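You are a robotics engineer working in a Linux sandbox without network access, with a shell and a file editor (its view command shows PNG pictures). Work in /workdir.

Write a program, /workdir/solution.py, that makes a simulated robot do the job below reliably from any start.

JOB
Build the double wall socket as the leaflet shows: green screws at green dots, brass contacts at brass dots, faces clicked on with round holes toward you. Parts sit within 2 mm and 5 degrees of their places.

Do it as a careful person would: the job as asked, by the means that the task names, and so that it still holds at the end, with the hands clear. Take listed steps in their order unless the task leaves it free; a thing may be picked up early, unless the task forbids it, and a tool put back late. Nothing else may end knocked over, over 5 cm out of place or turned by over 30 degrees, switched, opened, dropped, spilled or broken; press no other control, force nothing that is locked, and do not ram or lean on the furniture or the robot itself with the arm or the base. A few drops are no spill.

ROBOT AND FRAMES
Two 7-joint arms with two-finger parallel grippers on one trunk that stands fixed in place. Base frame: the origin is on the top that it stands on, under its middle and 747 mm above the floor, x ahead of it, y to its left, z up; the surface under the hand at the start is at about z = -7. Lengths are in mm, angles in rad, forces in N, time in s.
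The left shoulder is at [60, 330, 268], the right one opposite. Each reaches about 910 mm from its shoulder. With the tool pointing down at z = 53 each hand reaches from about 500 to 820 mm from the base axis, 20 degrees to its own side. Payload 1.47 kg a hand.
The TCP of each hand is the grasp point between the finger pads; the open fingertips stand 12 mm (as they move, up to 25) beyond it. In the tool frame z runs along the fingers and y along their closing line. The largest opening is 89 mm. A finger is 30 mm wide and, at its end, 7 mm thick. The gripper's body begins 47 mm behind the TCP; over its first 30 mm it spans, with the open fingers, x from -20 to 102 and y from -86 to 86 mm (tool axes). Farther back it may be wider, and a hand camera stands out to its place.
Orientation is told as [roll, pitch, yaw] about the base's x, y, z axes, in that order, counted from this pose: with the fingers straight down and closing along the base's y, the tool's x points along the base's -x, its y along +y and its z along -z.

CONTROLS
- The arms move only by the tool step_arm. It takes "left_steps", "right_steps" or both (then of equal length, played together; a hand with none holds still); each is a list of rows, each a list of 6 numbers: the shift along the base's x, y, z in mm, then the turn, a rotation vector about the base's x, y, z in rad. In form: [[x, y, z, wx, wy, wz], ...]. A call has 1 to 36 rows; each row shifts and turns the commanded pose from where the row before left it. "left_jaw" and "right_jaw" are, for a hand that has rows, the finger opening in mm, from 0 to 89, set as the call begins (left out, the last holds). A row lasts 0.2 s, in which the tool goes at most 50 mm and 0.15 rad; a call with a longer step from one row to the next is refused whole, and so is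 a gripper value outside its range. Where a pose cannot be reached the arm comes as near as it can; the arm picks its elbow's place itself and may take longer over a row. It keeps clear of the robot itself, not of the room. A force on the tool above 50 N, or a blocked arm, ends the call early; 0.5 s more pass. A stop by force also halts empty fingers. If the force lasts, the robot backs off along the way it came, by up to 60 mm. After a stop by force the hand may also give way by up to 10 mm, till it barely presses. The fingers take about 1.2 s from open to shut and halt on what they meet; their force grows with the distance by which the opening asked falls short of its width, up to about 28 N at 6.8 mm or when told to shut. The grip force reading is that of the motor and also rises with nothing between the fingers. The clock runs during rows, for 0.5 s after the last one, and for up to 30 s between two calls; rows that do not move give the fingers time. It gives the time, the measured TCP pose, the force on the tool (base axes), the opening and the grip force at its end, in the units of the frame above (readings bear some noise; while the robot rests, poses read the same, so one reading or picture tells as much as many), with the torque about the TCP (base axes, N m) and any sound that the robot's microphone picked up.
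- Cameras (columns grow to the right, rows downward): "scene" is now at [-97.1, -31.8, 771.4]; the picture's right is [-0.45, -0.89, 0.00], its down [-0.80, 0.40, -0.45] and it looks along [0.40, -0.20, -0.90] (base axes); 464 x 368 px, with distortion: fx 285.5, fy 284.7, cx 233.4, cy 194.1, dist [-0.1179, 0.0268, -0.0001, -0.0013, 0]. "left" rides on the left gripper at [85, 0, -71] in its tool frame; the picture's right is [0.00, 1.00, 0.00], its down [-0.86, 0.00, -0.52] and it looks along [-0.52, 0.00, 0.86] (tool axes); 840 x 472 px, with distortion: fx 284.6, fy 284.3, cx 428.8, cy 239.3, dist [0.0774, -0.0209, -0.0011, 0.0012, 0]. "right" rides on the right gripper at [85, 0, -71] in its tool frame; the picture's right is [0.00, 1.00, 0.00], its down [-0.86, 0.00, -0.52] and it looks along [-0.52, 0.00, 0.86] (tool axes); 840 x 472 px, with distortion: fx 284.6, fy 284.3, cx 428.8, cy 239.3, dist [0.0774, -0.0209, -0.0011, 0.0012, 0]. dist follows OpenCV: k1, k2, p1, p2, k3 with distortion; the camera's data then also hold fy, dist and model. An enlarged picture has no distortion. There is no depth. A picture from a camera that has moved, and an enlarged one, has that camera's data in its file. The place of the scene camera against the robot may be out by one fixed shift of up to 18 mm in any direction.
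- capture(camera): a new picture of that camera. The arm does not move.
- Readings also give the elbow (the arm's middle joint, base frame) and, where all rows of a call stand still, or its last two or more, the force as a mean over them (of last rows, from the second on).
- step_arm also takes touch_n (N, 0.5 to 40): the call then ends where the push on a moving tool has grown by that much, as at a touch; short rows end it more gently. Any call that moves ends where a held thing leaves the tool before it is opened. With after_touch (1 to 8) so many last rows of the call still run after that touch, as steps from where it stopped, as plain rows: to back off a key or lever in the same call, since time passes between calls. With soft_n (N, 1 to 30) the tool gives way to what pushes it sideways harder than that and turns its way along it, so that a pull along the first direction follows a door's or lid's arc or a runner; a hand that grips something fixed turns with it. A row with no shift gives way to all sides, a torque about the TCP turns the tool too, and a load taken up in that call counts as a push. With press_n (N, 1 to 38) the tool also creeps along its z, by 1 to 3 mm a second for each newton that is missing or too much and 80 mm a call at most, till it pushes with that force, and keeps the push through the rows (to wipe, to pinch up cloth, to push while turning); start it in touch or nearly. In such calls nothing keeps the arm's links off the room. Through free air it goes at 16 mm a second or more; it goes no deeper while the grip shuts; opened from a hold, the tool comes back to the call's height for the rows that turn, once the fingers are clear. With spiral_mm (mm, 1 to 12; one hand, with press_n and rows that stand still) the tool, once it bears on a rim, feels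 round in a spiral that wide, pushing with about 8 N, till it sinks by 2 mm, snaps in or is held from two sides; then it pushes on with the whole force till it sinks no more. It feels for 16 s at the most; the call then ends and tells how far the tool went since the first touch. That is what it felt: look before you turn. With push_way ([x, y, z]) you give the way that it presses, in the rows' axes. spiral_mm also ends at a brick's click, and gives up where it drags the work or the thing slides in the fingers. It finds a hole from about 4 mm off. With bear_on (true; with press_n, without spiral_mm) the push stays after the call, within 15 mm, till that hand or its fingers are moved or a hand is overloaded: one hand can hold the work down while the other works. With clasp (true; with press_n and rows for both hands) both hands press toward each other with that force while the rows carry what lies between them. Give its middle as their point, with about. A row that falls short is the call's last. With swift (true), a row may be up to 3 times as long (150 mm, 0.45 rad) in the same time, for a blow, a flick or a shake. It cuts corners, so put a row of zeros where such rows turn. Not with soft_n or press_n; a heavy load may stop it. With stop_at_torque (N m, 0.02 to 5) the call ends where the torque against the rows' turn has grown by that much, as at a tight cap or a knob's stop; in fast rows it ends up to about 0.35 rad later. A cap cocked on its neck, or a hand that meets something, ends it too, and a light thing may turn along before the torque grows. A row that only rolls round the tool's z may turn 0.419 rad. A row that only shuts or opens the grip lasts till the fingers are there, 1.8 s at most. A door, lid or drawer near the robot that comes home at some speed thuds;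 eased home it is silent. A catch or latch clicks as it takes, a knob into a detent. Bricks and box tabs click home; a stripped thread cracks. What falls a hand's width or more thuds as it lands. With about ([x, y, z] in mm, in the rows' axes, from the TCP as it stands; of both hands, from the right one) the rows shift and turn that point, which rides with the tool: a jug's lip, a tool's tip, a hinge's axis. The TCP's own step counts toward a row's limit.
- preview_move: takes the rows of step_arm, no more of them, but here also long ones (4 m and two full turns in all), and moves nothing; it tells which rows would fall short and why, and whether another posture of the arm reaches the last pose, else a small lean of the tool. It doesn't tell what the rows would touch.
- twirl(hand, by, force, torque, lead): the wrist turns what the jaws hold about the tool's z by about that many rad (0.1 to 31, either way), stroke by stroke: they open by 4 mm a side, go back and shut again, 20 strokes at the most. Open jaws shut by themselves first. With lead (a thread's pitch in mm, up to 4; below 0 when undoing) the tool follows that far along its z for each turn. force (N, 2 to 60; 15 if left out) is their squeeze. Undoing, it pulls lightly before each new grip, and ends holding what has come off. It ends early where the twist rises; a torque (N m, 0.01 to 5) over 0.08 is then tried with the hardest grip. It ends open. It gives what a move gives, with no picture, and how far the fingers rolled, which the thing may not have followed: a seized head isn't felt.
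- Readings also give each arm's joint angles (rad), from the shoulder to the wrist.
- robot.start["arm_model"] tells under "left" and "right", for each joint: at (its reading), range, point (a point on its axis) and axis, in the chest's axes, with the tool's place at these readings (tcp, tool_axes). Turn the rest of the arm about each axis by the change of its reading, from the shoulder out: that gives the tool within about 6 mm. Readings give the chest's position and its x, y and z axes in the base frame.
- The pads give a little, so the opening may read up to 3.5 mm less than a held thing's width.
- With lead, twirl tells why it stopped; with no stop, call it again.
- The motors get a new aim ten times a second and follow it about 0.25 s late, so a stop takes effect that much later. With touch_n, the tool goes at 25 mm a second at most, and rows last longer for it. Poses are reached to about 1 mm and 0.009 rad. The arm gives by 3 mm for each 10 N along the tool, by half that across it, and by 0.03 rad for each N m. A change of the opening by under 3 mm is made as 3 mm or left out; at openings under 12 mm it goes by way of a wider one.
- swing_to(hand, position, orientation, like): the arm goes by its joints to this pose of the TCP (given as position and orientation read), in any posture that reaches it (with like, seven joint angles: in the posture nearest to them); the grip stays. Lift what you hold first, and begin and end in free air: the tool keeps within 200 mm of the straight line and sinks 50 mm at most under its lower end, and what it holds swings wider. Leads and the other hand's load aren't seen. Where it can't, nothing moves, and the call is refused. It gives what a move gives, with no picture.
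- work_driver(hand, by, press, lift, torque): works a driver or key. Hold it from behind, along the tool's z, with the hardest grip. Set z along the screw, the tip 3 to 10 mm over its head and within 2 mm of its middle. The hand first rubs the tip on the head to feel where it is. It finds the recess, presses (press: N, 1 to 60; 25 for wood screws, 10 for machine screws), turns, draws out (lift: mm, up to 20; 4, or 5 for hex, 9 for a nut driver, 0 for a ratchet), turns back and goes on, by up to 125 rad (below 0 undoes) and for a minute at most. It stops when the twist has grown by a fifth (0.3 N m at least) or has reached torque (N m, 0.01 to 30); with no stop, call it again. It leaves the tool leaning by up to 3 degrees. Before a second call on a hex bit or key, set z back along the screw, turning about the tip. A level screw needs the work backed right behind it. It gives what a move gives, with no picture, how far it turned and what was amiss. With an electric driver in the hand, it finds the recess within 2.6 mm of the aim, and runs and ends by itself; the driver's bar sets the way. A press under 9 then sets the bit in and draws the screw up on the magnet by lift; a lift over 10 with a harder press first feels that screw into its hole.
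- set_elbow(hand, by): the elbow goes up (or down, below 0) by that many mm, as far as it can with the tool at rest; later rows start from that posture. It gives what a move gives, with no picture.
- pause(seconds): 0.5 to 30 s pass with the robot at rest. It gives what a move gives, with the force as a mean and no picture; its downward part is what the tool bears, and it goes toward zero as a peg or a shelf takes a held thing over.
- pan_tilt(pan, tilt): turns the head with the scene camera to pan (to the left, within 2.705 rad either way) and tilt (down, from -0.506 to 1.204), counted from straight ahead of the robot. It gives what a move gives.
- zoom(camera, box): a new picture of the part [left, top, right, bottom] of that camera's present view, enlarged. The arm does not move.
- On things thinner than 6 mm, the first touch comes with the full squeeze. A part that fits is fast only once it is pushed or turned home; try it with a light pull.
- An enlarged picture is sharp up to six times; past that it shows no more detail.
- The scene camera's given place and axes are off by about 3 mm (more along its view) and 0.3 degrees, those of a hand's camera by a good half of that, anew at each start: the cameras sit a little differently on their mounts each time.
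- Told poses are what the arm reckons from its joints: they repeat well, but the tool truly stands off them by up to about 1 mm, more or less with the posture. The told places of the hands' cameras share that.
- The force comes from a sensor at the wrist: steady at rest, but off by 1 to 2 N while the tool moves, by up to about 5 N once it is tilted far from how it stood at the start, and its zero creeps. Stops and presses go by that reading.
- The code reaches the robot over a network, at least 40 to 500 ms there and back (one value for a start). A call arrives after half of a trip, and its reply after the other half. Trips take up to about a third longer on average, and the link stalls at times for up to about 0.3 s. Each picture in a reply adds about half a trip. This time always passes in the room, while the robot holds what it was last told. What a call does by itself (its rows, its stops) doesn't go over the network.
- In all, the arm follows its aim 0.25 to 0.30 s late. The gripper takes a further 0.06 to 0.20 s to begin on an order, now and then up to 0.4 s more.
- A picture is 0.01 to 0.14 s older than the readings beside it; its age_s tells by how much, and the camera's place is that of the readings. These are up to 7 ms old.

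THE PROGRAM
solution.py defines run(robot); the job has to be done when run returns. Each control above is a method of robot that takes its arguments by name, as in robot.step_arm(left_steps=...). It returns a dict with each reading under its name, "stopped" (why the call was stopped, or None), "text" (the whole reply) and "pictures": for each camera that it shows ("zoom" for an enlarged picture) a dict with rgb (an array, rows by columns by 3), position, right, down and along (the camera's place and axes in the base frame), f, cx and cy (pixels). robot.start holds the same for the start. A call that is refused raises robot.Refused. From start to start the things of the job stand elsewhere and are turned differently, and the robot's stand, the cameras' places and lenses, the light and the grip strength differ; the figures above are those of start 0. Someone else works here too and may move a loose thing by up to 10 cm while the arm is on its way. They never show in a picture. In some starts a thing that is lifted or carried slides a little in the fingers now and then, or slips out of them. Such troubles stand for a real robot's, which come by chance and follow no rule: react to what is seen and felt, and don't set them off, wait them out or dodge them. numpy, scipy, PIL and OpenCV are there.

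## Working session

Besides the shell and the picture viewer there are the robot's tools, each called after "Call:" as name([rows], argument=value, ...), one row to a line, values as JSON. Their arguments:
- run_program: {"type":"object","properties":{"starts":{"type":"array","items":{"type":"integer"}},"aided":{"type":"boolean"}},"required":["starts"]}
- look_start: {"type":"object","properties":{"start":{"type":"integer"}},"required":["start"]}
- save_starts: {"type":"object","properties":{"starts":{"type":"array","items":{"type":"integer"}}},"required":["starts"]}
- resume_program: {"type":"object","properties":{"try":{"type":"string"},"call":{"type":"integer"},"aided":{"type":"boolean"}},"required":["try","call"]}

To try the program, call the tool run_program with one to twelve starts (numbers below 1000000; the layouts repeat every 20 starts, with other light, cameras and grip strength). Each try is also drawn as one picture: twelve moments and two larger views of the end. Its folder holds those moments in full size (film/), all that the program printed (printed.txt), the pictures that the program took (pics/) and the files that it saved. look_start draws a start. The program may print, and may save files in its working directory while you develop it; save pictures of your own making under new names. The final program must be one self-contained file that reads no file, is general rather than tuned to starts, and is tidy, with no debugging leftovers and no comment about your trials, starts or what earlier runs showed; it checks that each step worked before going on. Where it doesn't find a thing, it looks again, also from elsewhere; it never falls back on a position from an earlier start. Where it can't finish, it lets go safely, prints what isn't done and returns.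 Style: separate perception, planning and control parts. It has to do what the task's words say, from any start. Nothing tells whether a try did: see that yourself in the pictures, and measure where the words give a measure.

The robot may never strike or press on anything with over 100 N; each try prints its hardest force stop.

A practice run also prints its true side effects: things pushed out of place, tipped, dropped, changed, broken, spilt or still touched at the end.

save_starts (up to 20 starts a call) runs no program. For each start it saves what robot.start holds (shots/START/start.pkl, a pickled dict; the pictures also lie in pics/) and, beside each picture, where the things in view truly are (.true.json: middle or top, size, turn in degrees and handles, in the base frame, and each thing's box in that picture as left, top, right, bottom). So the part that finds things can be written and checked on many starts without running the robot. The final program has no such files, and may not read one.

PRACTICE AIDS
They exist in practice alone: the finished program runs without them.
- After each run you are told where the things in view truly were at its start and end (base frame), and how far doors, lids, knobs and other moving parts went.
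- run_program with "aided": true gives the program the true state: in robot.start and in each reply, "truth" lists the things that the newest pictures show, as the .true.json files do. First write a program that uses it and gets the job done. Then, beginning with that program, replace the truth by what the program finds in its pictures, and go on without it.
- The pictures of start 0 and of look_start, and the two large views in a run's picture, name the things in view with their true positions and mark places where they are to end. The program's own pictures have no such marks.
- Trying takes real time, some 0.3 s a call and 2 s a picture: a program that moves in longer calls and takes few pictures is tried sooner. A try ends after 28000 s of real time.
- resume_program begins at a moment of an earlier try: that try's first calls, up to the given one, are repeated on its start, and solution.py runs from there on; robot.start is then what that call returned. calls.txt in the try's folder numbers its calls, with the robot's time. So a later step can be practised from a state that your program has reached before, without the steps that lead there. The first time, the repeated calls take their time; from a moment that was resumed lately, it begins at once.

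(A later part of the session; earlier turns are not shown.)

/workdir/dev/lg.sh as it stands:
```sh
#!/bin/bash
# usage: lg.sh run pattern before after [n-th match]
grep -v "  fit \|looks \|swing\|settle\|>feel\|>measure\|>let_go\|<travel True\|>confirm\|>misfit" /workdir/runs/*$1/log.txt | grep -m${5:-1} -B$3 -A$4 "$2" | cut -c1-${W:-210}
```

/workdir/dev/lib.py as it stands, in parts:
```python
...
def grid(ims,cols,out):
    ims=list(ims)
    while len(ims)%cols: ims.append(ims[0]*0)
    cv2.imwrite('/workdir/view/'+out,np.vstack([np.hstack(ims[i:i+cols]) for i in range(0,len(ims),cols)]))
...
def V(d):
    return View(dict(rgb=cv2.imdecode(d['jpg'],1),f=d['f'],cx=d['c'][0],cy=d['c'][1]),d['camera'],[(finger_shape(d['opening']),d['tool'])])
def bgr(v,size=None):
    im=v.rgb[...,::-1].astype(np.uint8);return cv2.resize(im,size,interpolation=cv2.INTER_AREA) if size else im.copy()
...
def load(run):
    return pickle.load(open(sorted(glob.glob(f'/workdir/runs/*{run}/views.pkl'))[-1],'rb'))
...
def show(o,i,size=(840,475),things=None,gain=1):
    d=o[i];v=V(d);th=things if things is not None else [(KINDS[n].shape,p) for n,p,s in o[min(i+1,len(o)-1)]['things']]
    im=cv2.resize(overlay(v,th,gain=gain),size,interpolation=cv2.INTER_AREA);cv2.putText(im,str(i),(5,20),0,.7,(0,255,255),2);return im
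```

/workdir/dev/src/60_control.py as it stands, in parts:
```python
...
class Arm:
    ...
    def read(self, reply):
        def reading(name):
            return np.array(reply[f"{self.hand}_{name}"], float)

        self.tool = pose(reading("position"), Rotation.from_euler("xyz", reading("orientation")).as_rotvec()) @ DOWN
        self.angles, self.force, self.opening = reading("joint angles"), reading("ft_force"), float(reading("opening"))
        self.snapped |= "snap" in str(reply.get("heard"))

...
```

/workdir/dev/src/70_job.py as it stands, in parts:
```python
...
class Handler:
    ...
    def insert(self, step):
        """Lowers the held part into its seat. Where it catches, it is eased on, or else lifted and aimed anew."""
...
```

```bash
cd /workdir/runs; grep "looks .*contact\|looks tray" 018_start25/log.txt | head -24 | cut -c13-150; ../dev/lg.sh 018_start25 "<survey" 0 12 | cut -c1-150;  grep "looks .*contact\|looks tray" 018_start23/log.txt | head -12 | cut -c13-150; cd ../dev; cat > /tmp/t4.py <<'E'
import sys,re; sys.path.insert(0,'/workdir/dev')
from lib import *
ims=[]
for s in (25,23):
    o=load(f'018_start{s}');L=open(f'../runs/018_start{s}/log.txt').read().split('\n')
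    n=[int(re.search(r'v(\d+)',l)[1]) for l in L if 'looks tray True' in l][0]
    ims+=[show(o,n),show(o,n+1,things=[]) if 0 else bgr(V(o[n]),(840,475))]
grid(ims,2,'a.png')
E
python3 /tmp/t4.py
```

```text
v6       looks tray True False s0.50 n568 warm:0.94 warm:0.94 table:0.00 mark 0.50
v15      looks brass contact False False s0.60 n137 brass:1.00 yellow:0.28 table:0.00 mark 0.50
v16      looks brass contact False False s0.59 n130 brass:1.00 yellow:0.14 table:0.00 mark 0.50
v17      looks brass contact False False s0.59 n146 brass:0.93 yellow:0.00 table:0.00 mark 0.50
v18      looks brass contact False False s0.59 n176 brass:0.91 yellow:0.00 table:0.00 mark 0.50
v19      looks tinned contact True False s0.60 n137 plain:0.57 plain:0.57 table:0.00 mark 0.50
v20      looks tinned contact True False s0.60 n130 plain:0.73 plain:0.73 table:0.00 mark 0.50
v24      looks brass contact False False s0.61 n174 brass:0.73 yellow:0.00 table:0.00 mark 0.50
v25      looks brass contact False False s0.59 n204 brass:0.87 yellow:0.00 table:0.00 mark 0.50
v27      looks brass contact False False s0.60 n191 brass:0.40 yellow:0.00 table:0.00 mark 0.50
v28      looks brass contact False False s0.59 n191 brass:0.37 yellow:0.00 table:0.00 mark 0.50
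v30      looks brass contact False False s0.61 n224 brass:0.50 yellow:0.00 table:0.00 mark 0.50
v36      looks brass contact False False s0.57 n181 brass:0.86 yellow:0.00 table:0.00 mark 0.50
v37      looks brass contact False False s0.57 n184 brass:0.84 yellow:0.00 table:0.00 mark 0.50
v39      looks brass contact False False s0.54 n192 brass:0.74 yellow:0.00 table:0.00 mark 0.50
v40      looks brass contact False False s0.56 n192 brass:0.70 yellow:0.00 table:0.00 mark 0.50
v42      looks brass contact False False s0.54 n190 brass:0.42 yellow:0.00 table:0.00 mark 0.50
v43      looks brass contact False False s0.55 n159 brass:0.37 yellow:0.00 table:0.00 mark 0.50
v48       looks brass contact False False s0.61 n192 brass:0.74 yellow:0.00 table:0.00 mark 0.50
v49       looks brass contact False False s0.63 n192 brass:0.81 yellow:0.00 table:0.00 mark 0.50
v51       looks brass contact False False s0.70 n169 brass:0.22 yellow:0.00 table:0.00 mark 0.50
v52       looks brass contact False False s0.62 n190 brass:0.23 yellow:0.00 table:0.00 mark 0.50
v67       looks tray True False s0.50 n566 warm:0.94 warm:0.94 table:0.00 mark 0.50
v71       looks brass contact False False s0.61 n137 brass:1.00 yellow:0.27 table:0.00 mark 0.50
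  92  106.5 v44  <survey None table -7.6 missing ['brass contact'] leaflets [[502.0, 60.0], [556.0, -708.0]]
        jig@[268.21, 43.53, 4.42, -0.0, 0.12, 4.05]
        tray@[252.56, -158.18, -1.59, 0.03, -0.01, 4.14]
        wall plate@[388.38, -285.89, 1.68, -0.01, -9.12, 141.21]
        bracket@[331.39, 312.68, -7.15, -0.01, -0.04, 148.8]
        back@[381.63, 123.06, -7.23, 0.01, -0.02, -11.43]
        back@[454.71, -25.64, -7.19, 0.02, -0.0, -70.54]
        face@[503.34, 368.09, -7.4, 0.06, -0.02, 9.95]
        tinned contact@[249.28, -113.31, -1.59, 0.0, -0.0, 4.1]
        tinned contact@[251.4, -143.33, -1.59, -0.0, -0.0, 4.05]
        bracket@[199.91, 176.97, -6.94, 0.01, -0.02, 42.77]
        face@[211.13, -298.31, -7.59, -0.01, 0.01, -118.58]
  92  106.5 v44  >install bracket(0, 26.0, 0)
v6       looks tray True False s0.58 n654 warm:0.80 warm:0.80 table:0.00 mark 0.50
v14      looks brass contact False False s0.56 n148 brass:1.00 yellow:0.34 table:0.00 mark 0.50
v15      looks brass contact False False s0.57 n141 brass:1.00 yellow:0.20 table:0.00 mark 0.50
v16      looks brass contact False False s0.64 n135 brass:0.83 yellow:0.00 table:0.00 mark 0.50
v17      looks brass contact False False s0.54 n198 brass:0.79 yellow:0.00 table:0.00 mark 0.50
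v18      looks tinned contact True False s0.56 n148 plain:0.45 plain:0.45 table:0.00 mark 0.50
v19      looks tinned contact True False s0.59 n141 plain:0.58 plain:0.58 table:0.00 mark 0.50
v26      looks brass contact False False s0.67 n145 brass:0.74 yellow:0.00 table:0.00 mark 0.50
v27      looks brass contact False False s0.66 n141 brass:0.72 yellow:0.00 table:0.00 mark 0.50
v30      looks brass contact False False s0.63 n192 brass:0.60 yellow:0.00 table:0.00 mark 0.50
v31      looks brass contact False False s0.62 n192 brass:0.68 yellow:0.00 table:0.00 mark 0.50
v39      looks brass contact False False s0.57 n175 brass:0.76 yellow:0.00 table:0.00 mark 0.50
```

View /workdir/view/a.png

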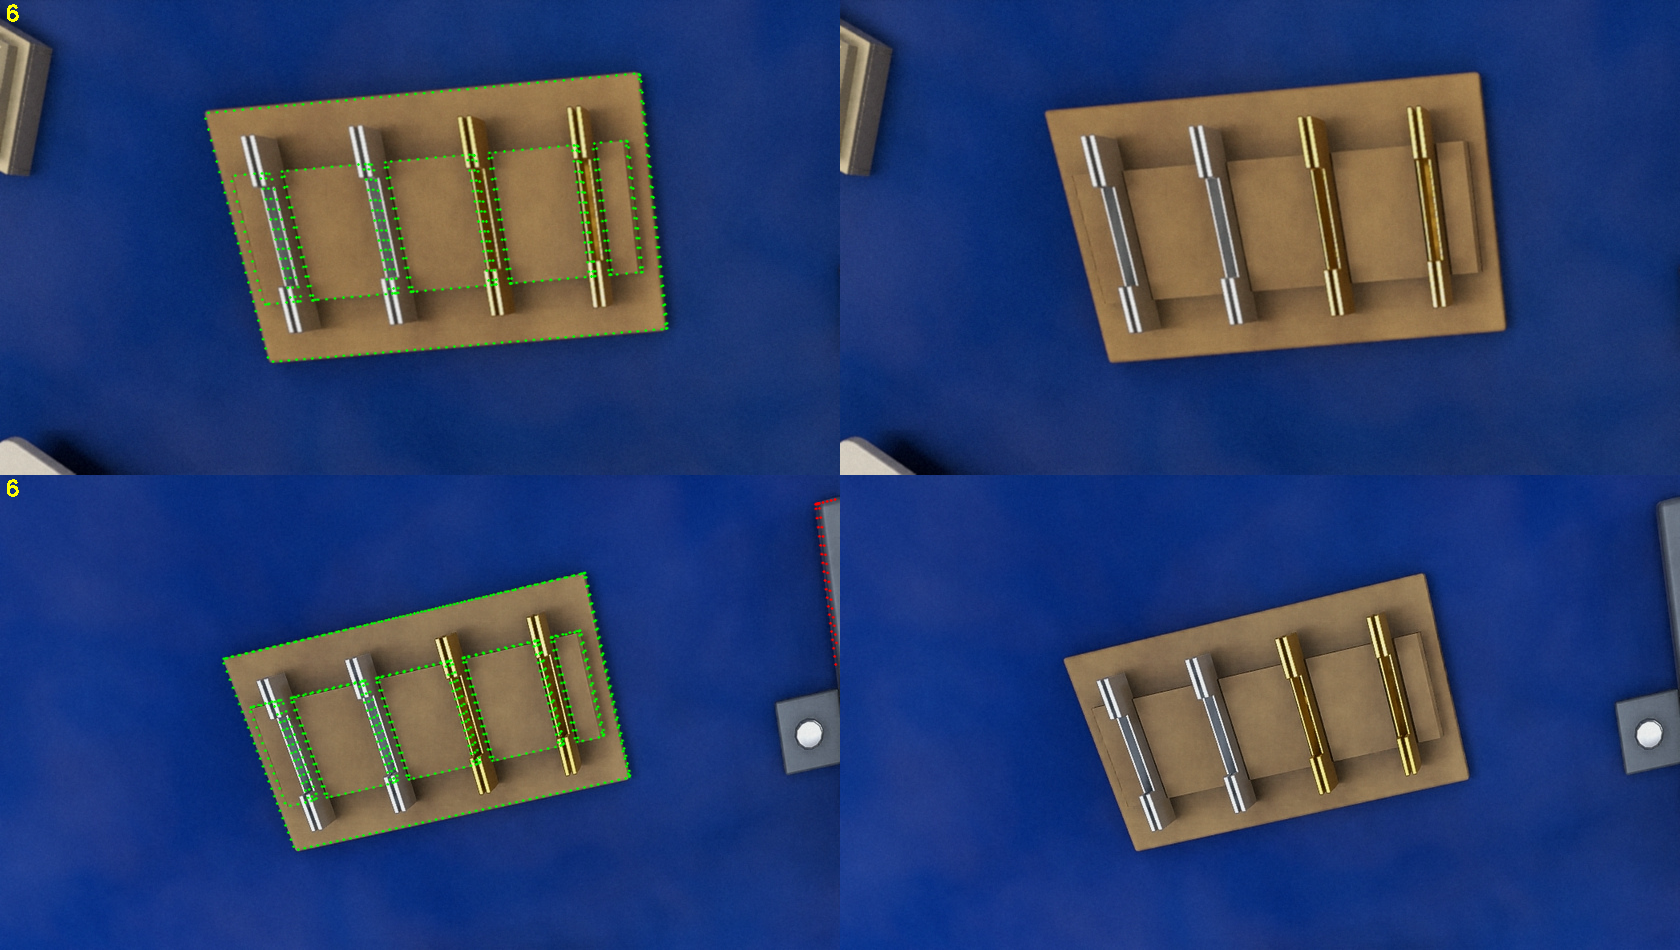

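```bash
cd /workdir/dev; wc -l src/*; cat src/00_head.py src/10_models.py
```

```text
  204 src/00_head.py
  166 src/10_models.py
  179 src/20_fit.py
  285 src/30_find.py
  170 src/40_plan.py
  170 src/50_grasp.py
  202 src/60_control.py
  396 src/70_job.py
 1772 total
"""Builds the double wall socket with two arms.

The file has five parts: geometry, part models, perception, planning and control, followed by the job itself.
Lengths are in mm and angles in rad. A pose is a 4 x 4 matrix in the base frame unless its name says otherwise.
"""
import itertools
from contextlib import suppress
from dataclasses import dataclass, field, replace
from functools import cached_property, lru_cache

import cv2
import numpy as np
from scipy.spatial import ConvexHull
from scipy.spatial.transform import Rotation

# ======================================================================================================================
# Geometry
# ======================================================================================================================

PI = np.pi
UP = np.array([0.0, 0.0, 1.0])


def pose(shift=(0, 0, 0), turn=(0, 0, 0)):
    """The pose with this origin and this rotation vector."""
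    result = np.eye(4)
    result[:3, :3] = cv2.Rodrigues(np.array(turn, float))[0]
    result[:3, 3] = shift
    return result


def flat_pose(place, yaw):
    return pose(place, (0, 0, yaw))


def frame_of(place, axes):
    """The pose with this origin whose x, y and z axes are, as nearly as can be, the three given."""
    return pose(place, Rotation.from_matrix(np.array(axes, float).T).as_rotvec())


def inverse(frame):
    return np.linalg.inv(frame)


def apply(frame, points):
    return np.asarray(points, float) @ frame[:3, :3].T + frame[:3, 3]


def origin(frame):
    return frame[:3, 3].copy()


def shifted(frame, shift):
    """The frame moved by a shift given in base axes."""
    return pose(shift) @ frame


def raised(frame, height):
    return shifted(frame, UP * height)


def at_height(frame, height):
    return raised(frame, height - frame[2, 3])


def yaw_of(frame):
    return np.arctan2(frame[1, 0], frame[0, 0])


def tilt_of(frame):
    return np.arccos(np.clip(frame[2, 2], -1, 1))


def turn_between(first, second):
    """The shortest rotation vector, in base axes, from one frame's attitude to another's."""
    return Rotation.from_matrix(second[:3, :3] @ first[:3, :3].T).as_rotvec()


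def twist_of(frame):
    """A frame's origin and rotation vector as six numbers."""
    return np.r_[origin(frame), turn_between(np.eye(4), frame)]


def gap(first, second):
    """Distance and angle between two frames."""
    return np.linalg.norm(origin(second) - origin(first)), np.linalg.norm(turn_between(first, second))


def level_gap(first, second):
    """The distance between points as seen from above."""
    return np.linalg.norm(np.asarray(first)[..., :2] - np.asarray(second)[..., :2], axis=-1)


def wrap(angle):
    return (angle + PI) % (2 * PI) - PI


def unit(vectors):
    vectors = np.asarray(vectors, float)
    return vectors / np.maximum(np.linalg.norm(vectors, axis=-1, keepdims=True), 1e-9)


def block(xs, ys, zs):
    """The corners of a box; a single number stands for the span from minus to plus that number."""
    return np.array(list(itertools.product(*[(-s, s) if np.isscalar(s) else s for s in (xs, ys, zs)])), float)


def prism(outline, axis, span):
    """The corners of a convex outline drawn out along one axis."""
    return np.vstack([np.insert(np.array(outline, float), axis, end, axis=1) for end in span])


def bevelled(xs, ys, zs, bevels):
    """The corners of a box whose top edges at low x, high x, low y and high y are cut back at 45 degrees."""
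    layers = [block(xs, ys, [zs[0]])]
    for depth in sorted({0.0, *bevels}):
        cut = np.maximum(np.array(bevels) - depth, 0)
        layers.append(block((xs[0] + cut[0], xs[1] - cut[1]), (ys[0] + cut[2], ys[1] - cut[3]), [zs[1] - depth]))
    return np.vstack(layers)


def mirrored(items, axis):
    flip = np.where(np.arange(3) == axis, -1.0, 1.0)
    return [*items, *[item * flip for item in items]]


def ring(centre, radii):
    angles = np.linspace(0, 2 * PI, 21)
    return np.array(centre) + np.c_[np.c_[np.cos(angles), np.sin(angles)] * radii, 0 * angles]


def rectangle(centre, half_x, half_y):
    return np.array(centre) + np.array([[1, 1, 0], [-1, 1, 0], [-1, -1, 0], [1, -1, 0], [1, 1, 0]]) * [half_x, half_y, 0]


class Shape:
    """A rigid thing made of convex solids, with lines (prints, holes) on its surface."""

    def __init__(self, solids, marks=(), spacing=2.0, fewest=1):
        self.solids, self.marks = solids, marks
        self.spacing, self.fewest = spacing, fewest  # of the points on each line
        self.corners = np.vstack(solids)
        self.hulls = [ConvexHull(solid) for solid in solids]
        faces = [np.unique(hull.equations.round(5), axis=0) for hull in self.hulls]
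        most = max(map(len, faces))
        self.planes = np.array([np.resize(planes, (most, 4)) for planes in faces], np.float32)
        self.middle = (self.corners.min(0) + self.corners.max(0)) / 2
        self.radius = np.linalg.norm(self.corners - self.middle, axis=1).max()

    def heights(self, points):
        """Signed distances (solid, face, point) of points over the faces."""
        return self.planes[..., :3] @ np.asarray(points, np.float32).T + self.planes[..., 3:]

    def distance(self, points):
        """A lower bound on each point's distance from the shape; negative inside."""
        return self.heights(points).max(1).min(0)

    def hides(self, eye, points):
        """For each point, whether the shape lies between it and the eye (both in the shape's frame)."""
        near, far = self.heights(points) + 0.04, self.heights([eye]) + 0.04
        crossing = near / np.where(near == far, 1e-6, near - far)
        enter = np.where(near > 0, np.where(far > 0, 2, crossing), 0).max(1)
        leave = np.where((near <= 0) & (far > 0), crossing, 1).min(1)
        return (enter < leave).any(0)

    def creases(self):
        for solid, hull in zip(self.solids, self.hulls):
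            for face, neighbours in enumerate(hull.neighbors):
                for apex, other in enumerate(neighbours):
                    if face < other and hull.equations[face, :3] @ hull.equations[other, :3] < 0.9:
                        yield solid[np.delete(hull.simplices[face], apex)]

    def sample(self, segments):
        points, tangents = [np.empty((0, 3))], [np.empty((0, 3))]
        for start, end in segments:
            count = max(self.fewest, round(np.linalg.norm(end - start) / self.spacing))
            points.append(start + np.outer((np.arange(count) + 0.5) / count, end - start))
            tangents.append(np.tile(unit(end - start), (count, 1)))
        return np.vstack(points), np.vstack(tangents)

    @cached_property
    def surface(self):
        """Points spread evenly over the outside, and the normals there."""
        triangles = np.vstack([solid[hull.simplices] for solid, hull in zip(self.solids, self.hulls)])
        normals = np.vstack([hull.equations[:, :3] for hull in self.hulls])
        areas = np.linalg.norm(np.cross(triangles[:, 1] - triangles[:, 0], triangles[:, 2] - triangles[:, 0]), axis=1)
        random = np.random.default_rng(0)
        chosen = random.choice(len(areas), 3000, p=areas / areas.sum())
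        points = (triangles[chosen] * random.dirichlet((1, 1, 1), 3000)[..., None]).sum(1)
        outside = self.distance(points + 0.05 * normals[chosen]) > 0
        return points[outside], normals[chosen][outside]

    @cached_property
    def edges(self):
        """Points and tangents along every line that a camera can see; seams between flush solids are left out."""
        points, tangents = self.sample(self.creases())
        side = unit(np.cross(tangents, [0.31, 0.53, 0.79]))
        inside = np.mean([self.distance(points + 0.1 * (side * np.cos(a) + np.cross(tangents, side) * np.sin(a))) < 0
                          for a in np.arange(24) * PI / 12], axis=0)
        keep = np.flatnonzero((np.abs(inside - 0.5) > 0.06) & (inside < 0.95))
        keep = keep[np.unique(points[keep].round(1), axis=0, return_index=True)[1]]
        printed = self.sample(pair for mark in self.marks for pair in zip(mark, mark[1:]))
        return np.vstack([points[keep], printed[0]]), np.vstack([tangents[keep], printed[1]])

# ======================================================================================================================
# Part models. Each has its origin under its middle and, when built in, the axes of the jig: x along the nests.
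# ======================================================================================================================

NESTS = (26.0, -26.0)
TRAY_SLOTS = (45.0, 15.0, -15.0, -45.0)
GREEN_DOTS = [(8.0, y - 16.82, 0.33) for y in NESTS]
BRASS_DOT = (0.0, 11.28, 15.92)
ROUND_HOLES = [(-23.0, 0.0, 18.56), (7.0, 0.0, 18.56)]


def jig_shape():
    post = prism([(34.52, 0), (34.52, 15.74), (36.43, 18.96), (57.05, 18.96), (57.05, 0)], 1, (-20.56, 20.56))
    ear_guide = prism([(17.14, 18.96), (17.14, 21.24), (19.14, 24.25), (20.56, 24.25), (20.56, 18.96)], 0, (41, 57.05))
    back_guide = prism([(17.65, 0), (17.65, 6.12), (19.62, 9.21), (21.56, 9.21), (21.56, 0)], 0, (18, 34.52))
    pad = block((18, 34.52), (9.05, 17.65), (0, 1.6))
    nest = mirrored([post, *mirrored([ear_guide, back_guide, pad], 1)], 0)
    return Shape([block(65.5, 61.5, (-12, 0)), *[solid + [0, y, 0] for y in NESTS for solid in nest]],
                 [ring(dot, 4.14) for dot in GREEN_DOTS], 2.5)


def tray_shape():
    spacers = [bevelled((-16.1, 16.1), (y + 2.35, end), (0, 6), (0, 0, 1.1, bevel))
               for y, end, bevel in ((-15, 12.65, 1.1), (15, 42.65, 1.1), (45, 56.9, 0))]
    return Shape([block(31.6, 62, (-5.8, 0)), spacers[0], *mirrored(spacers[1:], 1)], spacing=2.5)


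def bracket_shape():
    sheet = (19.42, 20.4)
    neck = [(x, side * y) for x, y in [(34.5, 6.6), (35.5, 7.6), (40.2, 7.9), (45.5, 5.1), (50.8, 2.9)] for side in (1, -1)]
    ear = [(50.8, 2.9), (53, 5.07), (53, 13.6), (52.1, 15.7), (50, 16.6), (45.2, 16.6), (43.1, 15.7), (42.2, 13.6),
           (42.2, 9.3), (49.5, 3)]
    end = [block((32.4, 33.38), 5.82, (0, 20.4)), block((33.38, 34.5), 5.82, sheet), prism(neck, 2, sheet),
           *mirrored([prism(ear, 2, sheet)], 1)]
    tab = [block((3.87, 12.08), (-10.33, -5.82), (0, 0.98)), block((3.87, 12.08), (-11.31, -10.33), (0, 11.26))]
    hexagon = np.array([(np.sin(angle), np.cos(angle)) for angle in np.arange(6) * PI / 3])
    screw_head = prism(hexagon * 3.28 + [8, 6.72], 1, (-14.88, -11.31))
    holes = [ring((41.4, 0, 19.9), (2, 3.1)), *mirrored([ring((47.8, 11.6, 19.9), 1.9)], 1)]
    return Shape([block(32.4, 5.82, (0, 0.98)), *mirrored(end, 0), *tab, screw_head], mirrored(holes, 0))


def back_shape():
    body, rim, b = (0, 12.81), (12.81, 15.82), 1.02
    ends = mirrored([block((24.61, 31.62), 7.71, body), bevelled((24.61, 29.5), (-7.71, 7.71), rim, (b, b, 0, 0))], 0)
    middle = [block(24.61, 7.71, (0, 3.92)), bevelled((-24.61, 24.61), (-3.08, 3.08), (3.92, 15.82), (0, 0, b, b))]
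    dotted_side = [block(31.62, (7.71, 17.03), body), bevelled((-29.5, 29.5), (7.71, 14.88), rim, (b, b, b, b))]
    notched_side = [block(31.62, (-9.55, -7.71), body), bevelled((-29.5, 29.5), (-9.55, -7.71), rim, (0, 0, 0, b)),
                    *[block(xs, (-17.03, -9.55), body) for xs in ((-31.62, 2.81), (13.14, 31.62))],
                    *[bevelled(xs, (-14.88, -9.55), rim, (b, b, b, 0)) for xs in ((-29.5, 2.81), (13.14, 29.5))]]
    return Shape([*ends, *middle, *dotted_side, *notched_side], [ring(BRASS_DOT, 2.06)])


def contact_shape():
    side = [block(24.05, (1.42, 2.03), (0, 11.3)), *mirrored([block((12.2, 24.05), (0.56, 2.03), (11.3, 17.5))], 0)]
    return Shape([block(24.05, 1.42, (0, 0.6)), *mirrored(side, 1)], spacing=3.0, fewest=4)


def face_shape():
    slots = [rectangle(np.add(hole, (10.5, y, 0)), length, 1.1) for hole in ROUND_HOLES
             for y, length in ((6.3, 4.4), (-6.3, 3.5))]
    return Shape([block(31.63, 17.04, (0, 11.86)), bevelled((-29.05, 29.05), (-14.52, 14.52), (11.86, 18.46), [1.03] * 4)],
                 [*slots, *[ring(hole, 2.7) for hole in ROUND_HOLES]])


def plate_shape():
    sheet = (0, 5.0)
    side = [(end * x, y) for x, y in [(58, 41.39), (58, 55.6), (56.7, 58.7), (53.6, 60)] for end in (1, -1)]
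    return Shape([block(29.91, 10.7, sheet), *mirrored([block((29.91, 58), 41.39, sheet)], 0),
                  *mirrored([prism(side, 2, sheet)], 1)], spacing=3.0)


@dataclass(frozen=True)
class Site:
    """A box on a part, two opposite sides of which the pads can take."""
    centre: tuple
    half: tuple
    axis: int  # the fingers close along this axis of the part


@dataclass(frozen=True)
class Handling:
    """How a part is held and built in."""
    sites: tuple  # where it can be held; it is built in by the first
    tip_height: float  # of the fingertips over its underside
    spare: float  # how much wider than the part the fingers come down
    release: float  # how far over its seat it is let go, unless it touches before
    guided: float  # from this height over its seat it finds its way alone
    slides: tuple = (0,)  # how far from the middle of the first site it may be held


@dataclass(frozen=True, eq=False)
class Kind:
    name: str
    shape: Shape
    tone: str  # the colour class that its surface has in any light
    proof: str  # the colour class that tells it from things of like shape
    mark: tuple = None  # colour class and places of what tells one end from the other
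    handling: Handling = None


def box_sites(half, top):
    """The sites of a box-like part: across it, along it, and from its top to its underside."""
    body = (0, 0, half[2])
    return Site(body, half, 1), Site(body, half, 0), Site((0, 0, top / 2), (*half[:2], top / 2), 2)


BRACKET_SITES = (Site((8, -12.6, 6.7), (3, 2.3, 3), 1), Site((0, 0, 0.5), (30, 5.8, 0.5), 1),
                 *[Site((x, 0, 19.9), (3, 16.6, 0.5), 1) for x in (47.5, -47.5)], Site((0, 0, 9.7), (33.4, 5.8, 9.7), 0))
PLATE_SITES = (Site((0, 0, 2.5), (29, 10.7, 2.5), 1), *[Site((0, y, 2.5), (29, 9.3, 2.5), 1) for y in (50.7, -50.7)])

JIG = Kind("jig", jig_shape(), "grey", "grey", ("green", GREEN_DOTS))
TRAY = Kind("tray", tray_shape(), "warm", "warm")
BRACKET = Kind("bracket", bracket_shape(), "brass", "warm", ("green", [(8, -13.5, 7.5), (8, -7, 7)]),
               Handling(BRACKET_SITES, tip_height=3, spare=16, release=0.6, guided=2.2))
BACK = Kind("back", back_shape(), "dark", "dark", ("warm", [BRASS_DOT]),
            Handling(box_sites((31.6, 17, 6.4), 15.8), tip_height=3.5, spare=10, release=0.8, guided=4))
BRASS = Kind("brass contact", contact_shape(), "brass", "yellow", None,
             Handling(box_sites((24, 2, 8.75), 17.5), tip_height=11, spare=12, release=2, guided=7))
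TINNED = Kind("tinned contact", BRASS.shape, "plain", "plain", None, replace(BRASS.handling, release=7, guided=8.4))
FACE = Kind("face", face_shape(), "light", "light", ("dark", ROUND_HOLES),
            Handling(box_sites((31.6, 17, 5.9), 18.5), tip_height=3, spare=10, release=-2, guided=2.8, slides=(0, 10, -10)))
PLATE = Kind("wall plate", plate_shape(), "light", "light", None,
             Handling(PLATE_SITES, tip_height=1.5, spare=14, release=2, guided=7.5, slides=(0, 12, -12)))
CONTACTS = (BRASS, TINNED)

# A leaflet leans back on its stand; the origin is the middle of its lower edge.
LEAFLET = Shape([prism([(0, 0), (146, 265), (193, 0)], 1, (-210, 210))])
WALL = Shape([block((0, 500), 2000, (-100, 1500))])


@dataclass(frozen=True)
class Step:
    kind: Kind
    seat: tuple  # the part's origin in the jig's frame
    guides: tuple  # the kinds of the parts that it has to fit into or over


# The leaflet's steps, in their order.
STEPS = [*[Step(kind, (0, nest + y, z), guides)
           for kind, y, z, guides in [(BRACKET, 0, 0, (JIG,)), (BACK, 0, 1.5, (JIG, BRACKET)), (BRASS, 5.4, 5.4, (BACK,)),
                                      (TINNED, -5.4, 5.4, (BACK,)), (FACE, 0, 14.3, (BRACKET, BACK))] for nest in NESTS],
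         Step(PLATE, (0, 0, 26.2), (FACE,))]
KIT = {JIG: 1, TRAY: 1, PLATE: 1, BRACKET: 2, BACK: 2, FACE: 2, BRASS: 2, TINNED: 2}


def tip_reach(opening):
    """How far the fingertips stand beyond the TCP; they swing on links."""
    return np.sqrt(55.0 ** 2 - (opening / 2 - 8.93) ** 2) - 29.7


def rounded(half_width, top, bottom, radius):
    """The outline of a rectangle with rounded corners."""
    corner = [(half_width - radius * a, radius * b) for a, b in ((1, 0), (0.293, 0.293), (0, 1))]
    return [(side * x, end + way * z) for x, z in corner for side in (1, -1) for end, way in ((top, 1), (bottom, -1))]


@lru_cache(maxsize=64)
def finger_shape(opening, with_links=True):
    """Both fingers in the tool frame."""
    finger = [prism(rounded(14.7, -38.05, -0.85, 2.9), 1, (0, 2.1)), prism(rounded(15.45, -38.1, 0, 2.3), 1, (2.1, 7.1)),
              block(7.5, (7.1, 14), (-45, -10.8))]
    if with_links:
        finger.append(np.vstack([block(17, (3, 22), [-36]), block(17, (0, 50), [-75])]))
    return Shape(mirrored([solid + [0, opening / 2, tip_reach(opening)] for solid in finger], 1), spacing=1.2)
```

```bash
cd /workdir/dev; cat src/20_fit.py
```

```text
# ======================================================================================================================
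# Perception
# ======================================================================================================================

class View:
    """An undistorted picture with the pose of its camera and the (shape, pose) bodies that screen part of it."""

    def __init__(self, picture, camera, screens=()):
        self.rgb = np.asarray(picture["rgb"], np.float32)
        self.camera, self.screens = camera, screens
        self.focal = picture["f"]
        self.centre = np.array([picture["cx"], picture["cy"]])

    def project(self, points):
        local = apply(inverse(self.camera), points)
        return self.focal * local[..., :2] / np.maximum(local[..., 2:], 1.0) + self.centre

    def contains(self, pixels, margin=3):
        return ((pixels >= margin) & (pixels < np.array(self.rgb.shape[1::-1]) - 1 - margin)).all(-1)

    def on_level(self, pixels, height):
        """Where the rays through these pixels meet a level plane."""
        pixels = np.asarray(pixels, float)
        rays = np.insert((pixels - self.centre) / self.focal, 2, 1.0, axis=-1) @ self.camera[:3, :3].T
        return origin(self.camera) + rays * (height - self.camera[2, 3]) / np.minimum(rays[..., 2:], -1e-3)

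    def sees(self, points, bodies=()):
        """For each point, whether it is in the picture and behind neither the screens nor these further bodies."""
        seen = self.contains(self.project(points))
        for shape, place in [*self.screens, *bodies]:
            if seen.any():
                local = inverse(place)
                seen[seen] = ~shape.hides(apply(local, origin(self.camera)), apply(local, points[seen]))
        return seen

    def tone(self, name, points):
        """For a table (rows, columns) of points, how much each looks like a colour class; zero outside the picture."""
        pixels = self.project(points)
        return look_up(self.tones[name], pixels) * self.contains(pixels, 0)

    @cached_property
    def tones(self):
        return tones(self)

    @cached_property
    def smooth(self):
        return cv2.GaussianBlur(self.rgb, (0, 0), 0.8)

    @cached_property
    def slopes(self):
        return [cv2.Sobel(self.smooth, -1, *order, scale=1 / 8) for order in ((1, 0), (0, 1))]

    @cached_property
    def grain(self):
        return float(np.median(np.linalg.norm(self.slopes[0][::3, ::3], axis=-1))) + 0.1


def camera_pose(picture):
    return frame_of(picture["position"], [picture["right"], picture["down"], picture["along"]])


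def zoom_box(lens, points):
    """A box of the raw picture, in its proportions, round points given in the camera's frame."""
    size = np.array(lens["rgb"].shape[1::-1])
    rays = np.clip(points[:, :2] / np.maximum(points[:, 2:], 1.0), -1.5, 1.5)
    square = np.minimum((rays ** 2).sum(1, keepdims=True), 2.5)
    pixels = lens["f"] * rays * (1 + lens["dist"][0] * square + lens["dist"][1] * square ** 2) + [lens["cx"], lens["cy"]]
    half = size / 2 * np.clip(((np.ptp(pixels, axis=0) + 24) / size).max(), 1 / 6, 1)
    centre = np.clip((pixels.min(0) + pixels.max(0)) / 2, half, size - half)
    return [int(round(value)) for value in (*(centre - half), *(centre + half))]


def look_up(image, pixels):
    return cv2.remap(image, pixels.astype(np.float32), None, cv2.INTER_LINEAR, borderMode=cv2.BORDER_REPLICATE)


class EdgeScan:
    """The picture edges that lie across a shape's visible lines, and how the lines move with the shape's pose."""

    def __init__(self, view, shape, place, screens, reach, most):
        local, tangents = shape.edges
        points = apply(place, local)
        along = view.project(points + 0.01 * tangents @ place[:3, :3].T) - view.project(points)
        self.scale = view.focal / max(apply(inverse(view.camera) @ place, shape.middle)[2], 30.0)
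        chosen = np.flatnonzero(np.linalg.norm(along, axis=1) > 0.003 * self.scale)
        chosen = chosen[view.sees(points[chosen], [*screens, (shape, place)])]
        self.chosen = chosen = np.sort(np.random.default_rng(0).permutation(chosen)[:most])
        if not len(chosen):
            return
        self.pixels = view.project(points[chosen])
        along = unit(along[chosen])
        self.normals = along[:, ::-1] * [1, -1]
        nudges = np.diag([1e-2] * 3 + [1e-4] * 3)
        self.jacobian = np.stack([((view.project(apply(place @ pose(d[:3], d[3:]), local[chosen])) - self.pixels)
                                   * self.normals).sum(1) / d.sum() for d in nudges], axis=1)
        self.reach = int(np.clip(reach * self.scale, 6, 120))
        self.find_peaks(view, along)

    def find_peaks(self, view, along):
        """Tables (line point, offset) of the nearest edge's place and its distinctness from 0 to 1."""
        offsets = np.arange(-self.reach, self.reach + 1)
        grid = self.pixels[:, None] + offsets[:, None] * self.normals[:, None]
        dx, dy = [np.mean([look_up(slope, grid + side * along[:, None]) for side in (-1.5, 0, 1.5)], axis=0)
                  for slope in view.slopes]
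        across, lengthwise = [np.linalg.norm(dx * way[:, :1, None] + dy * way[:, 1:, None], axis=-1)
                              for way in (self.normals, along)]
        before, after = np.roll(across, 1, 1), np.roll(across, -1, 1)
        clear = np.maximum(across - 1.2 * lengthwise - 1.3 * view.grain, 0)
        weight = clear / (clear + view.grain + 0.012 * look_up(view.smooth, grid).mean(-1))
        peak = (across > before) & (across >= after) & (weight > 0.2)
        peak[:, [0, -1]] = False
        place = offsets + np.where(peak, 0.5 * (after - before) / np.maximum(2 * across - before - after, 1e-6), 1e3)
        index = np.arange(len(offsets))
        lower = np.maximum.accumulate(np.where(peak, index, -10000), axis=1)
        upper = np.minimum.accumulate(np.where(peak, index, 10000)[:, ::-1], axis=1)[:, ::-1]
        nearest = np.where(index - lower < upper - index, lower, upper).clip(0, index[-1])
        self.peak_place = np.take_along_axis(place, nearest, 1).astype(np.float32)
        self.peak_weight = np.take_along_axis(weight * peak, nearest, 1).astype(np.float32)

    def match(self, twists, width):
        """For each trial twist: where the line points ought to lie, and how much each one counts."""
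        moved = (twists @ self.jacobian.T).astype(np.float32)
        cell = np.arange(len(self.chosen)), (moved + self.reach + 0.5).astype(int).clip(0, 2 * self.reach)
        aim = self.peak_place[cell]
        miss = (aim - moved) / max(width * self.scale, 0.9)
        return aim, self.peak_weight[cell] * np.exp(-0.5 * np.minimum(miss * miss, 50))


@dataclass
class Guess:
    pose: np.ndarray
    spread: tuple  # the expected error along and about the axes
    depth: float = 0.0  # a further error along the line of sight
    axes: np.ndarray = field(default_factory=pose)


@dataclass
class Fit:
    pose: np.ndarray
    support: float  # the share of the visible lines that the picture confirms
    count: int  # the number of visible line points


def fit_pose(view, shape, guess, screens=(), trials=240):
    """Lays a shape's lines on the edges in a picture; screens are (shape, pose) bodies that may stand in the way.

    Many trial poses are drawn to the nearest edges and the best supported one is kept.
    """
    sight = np.r_[unit(origin(guess.pose) - origin(view.camera)), 0, 0, 0]
    errors = np.vstack([np.diag(guess.spread) @ np.kron(np.eye(2), guess.axes[:3, :3].T), guess.depth * sight])
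    errors = errors @ np.kron(np.eye(2), guess.pose[:3, :3])
    size = np.linalg.norm([*np.multiply(guess.spread, np.repeat([1, shape.radius / 2], 3)), guess.depth / 6])
    stiffness = 6.0 * np.linalg.inv(errors.T @ errors)
    random = np.random.default_rng(1)
    fit = Fit(guess.pose, 0.0, 0)
    for share, number, most in ((1.0, trials, 260), (0.3, trials // 3, 320), (0.0, 1, 900)):
        scan = EdgeScan(view, shape, fit.pose, screens, 2.2 * size * share + 1, most)
        if len(scan.chosen) < 12:
            return Fit(fit.pose, 0.0, 0)
        products = (scan.jacobian[:, :, None] * scan.jacobian[:, None]).reshape(-1, 36)
        home = twist_of(inverse(fit.pose) @ guess.pose)
        twists = random.normal(size=(number, 7)) @ errors * share
        twists[0] = 0
        for width in np.geomspace(np.clip(0.25 * size * share, 0.25, 1.2), 0.13, 8):
            aim, weight = scan.match(twists, width)
            normal = (weight @ products).reshape(-1, 6, 6) + stiffness
            twists = np.linalg.solve(normal, ((weight * aim) @ scan.jacobian + stiffness @ home)[..., None])[..., 0]
        supports = scan.match(twists, 0.2)[1].mean(1)
        best = np.argmax(supports - 0.0005 * ((twists - home) @ stiffness * (twists - home)).sum(1))
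        fit = Fit(fit.pose @ pose(twists[best, :3], twists[best, 3:]), float(supports[best]), len(scan.chosen))
    return fit


def fit_either(view, shape, likely, unlikely, screens=()):
    """The fit from the likely guess, unless the picture clearly speaks for the other one."""
    first, second = [fit_pose(view, shape, guess, screens) for guess in (likely, unlikely)]
    return second if second.support > first.support + 0.07 else first
```

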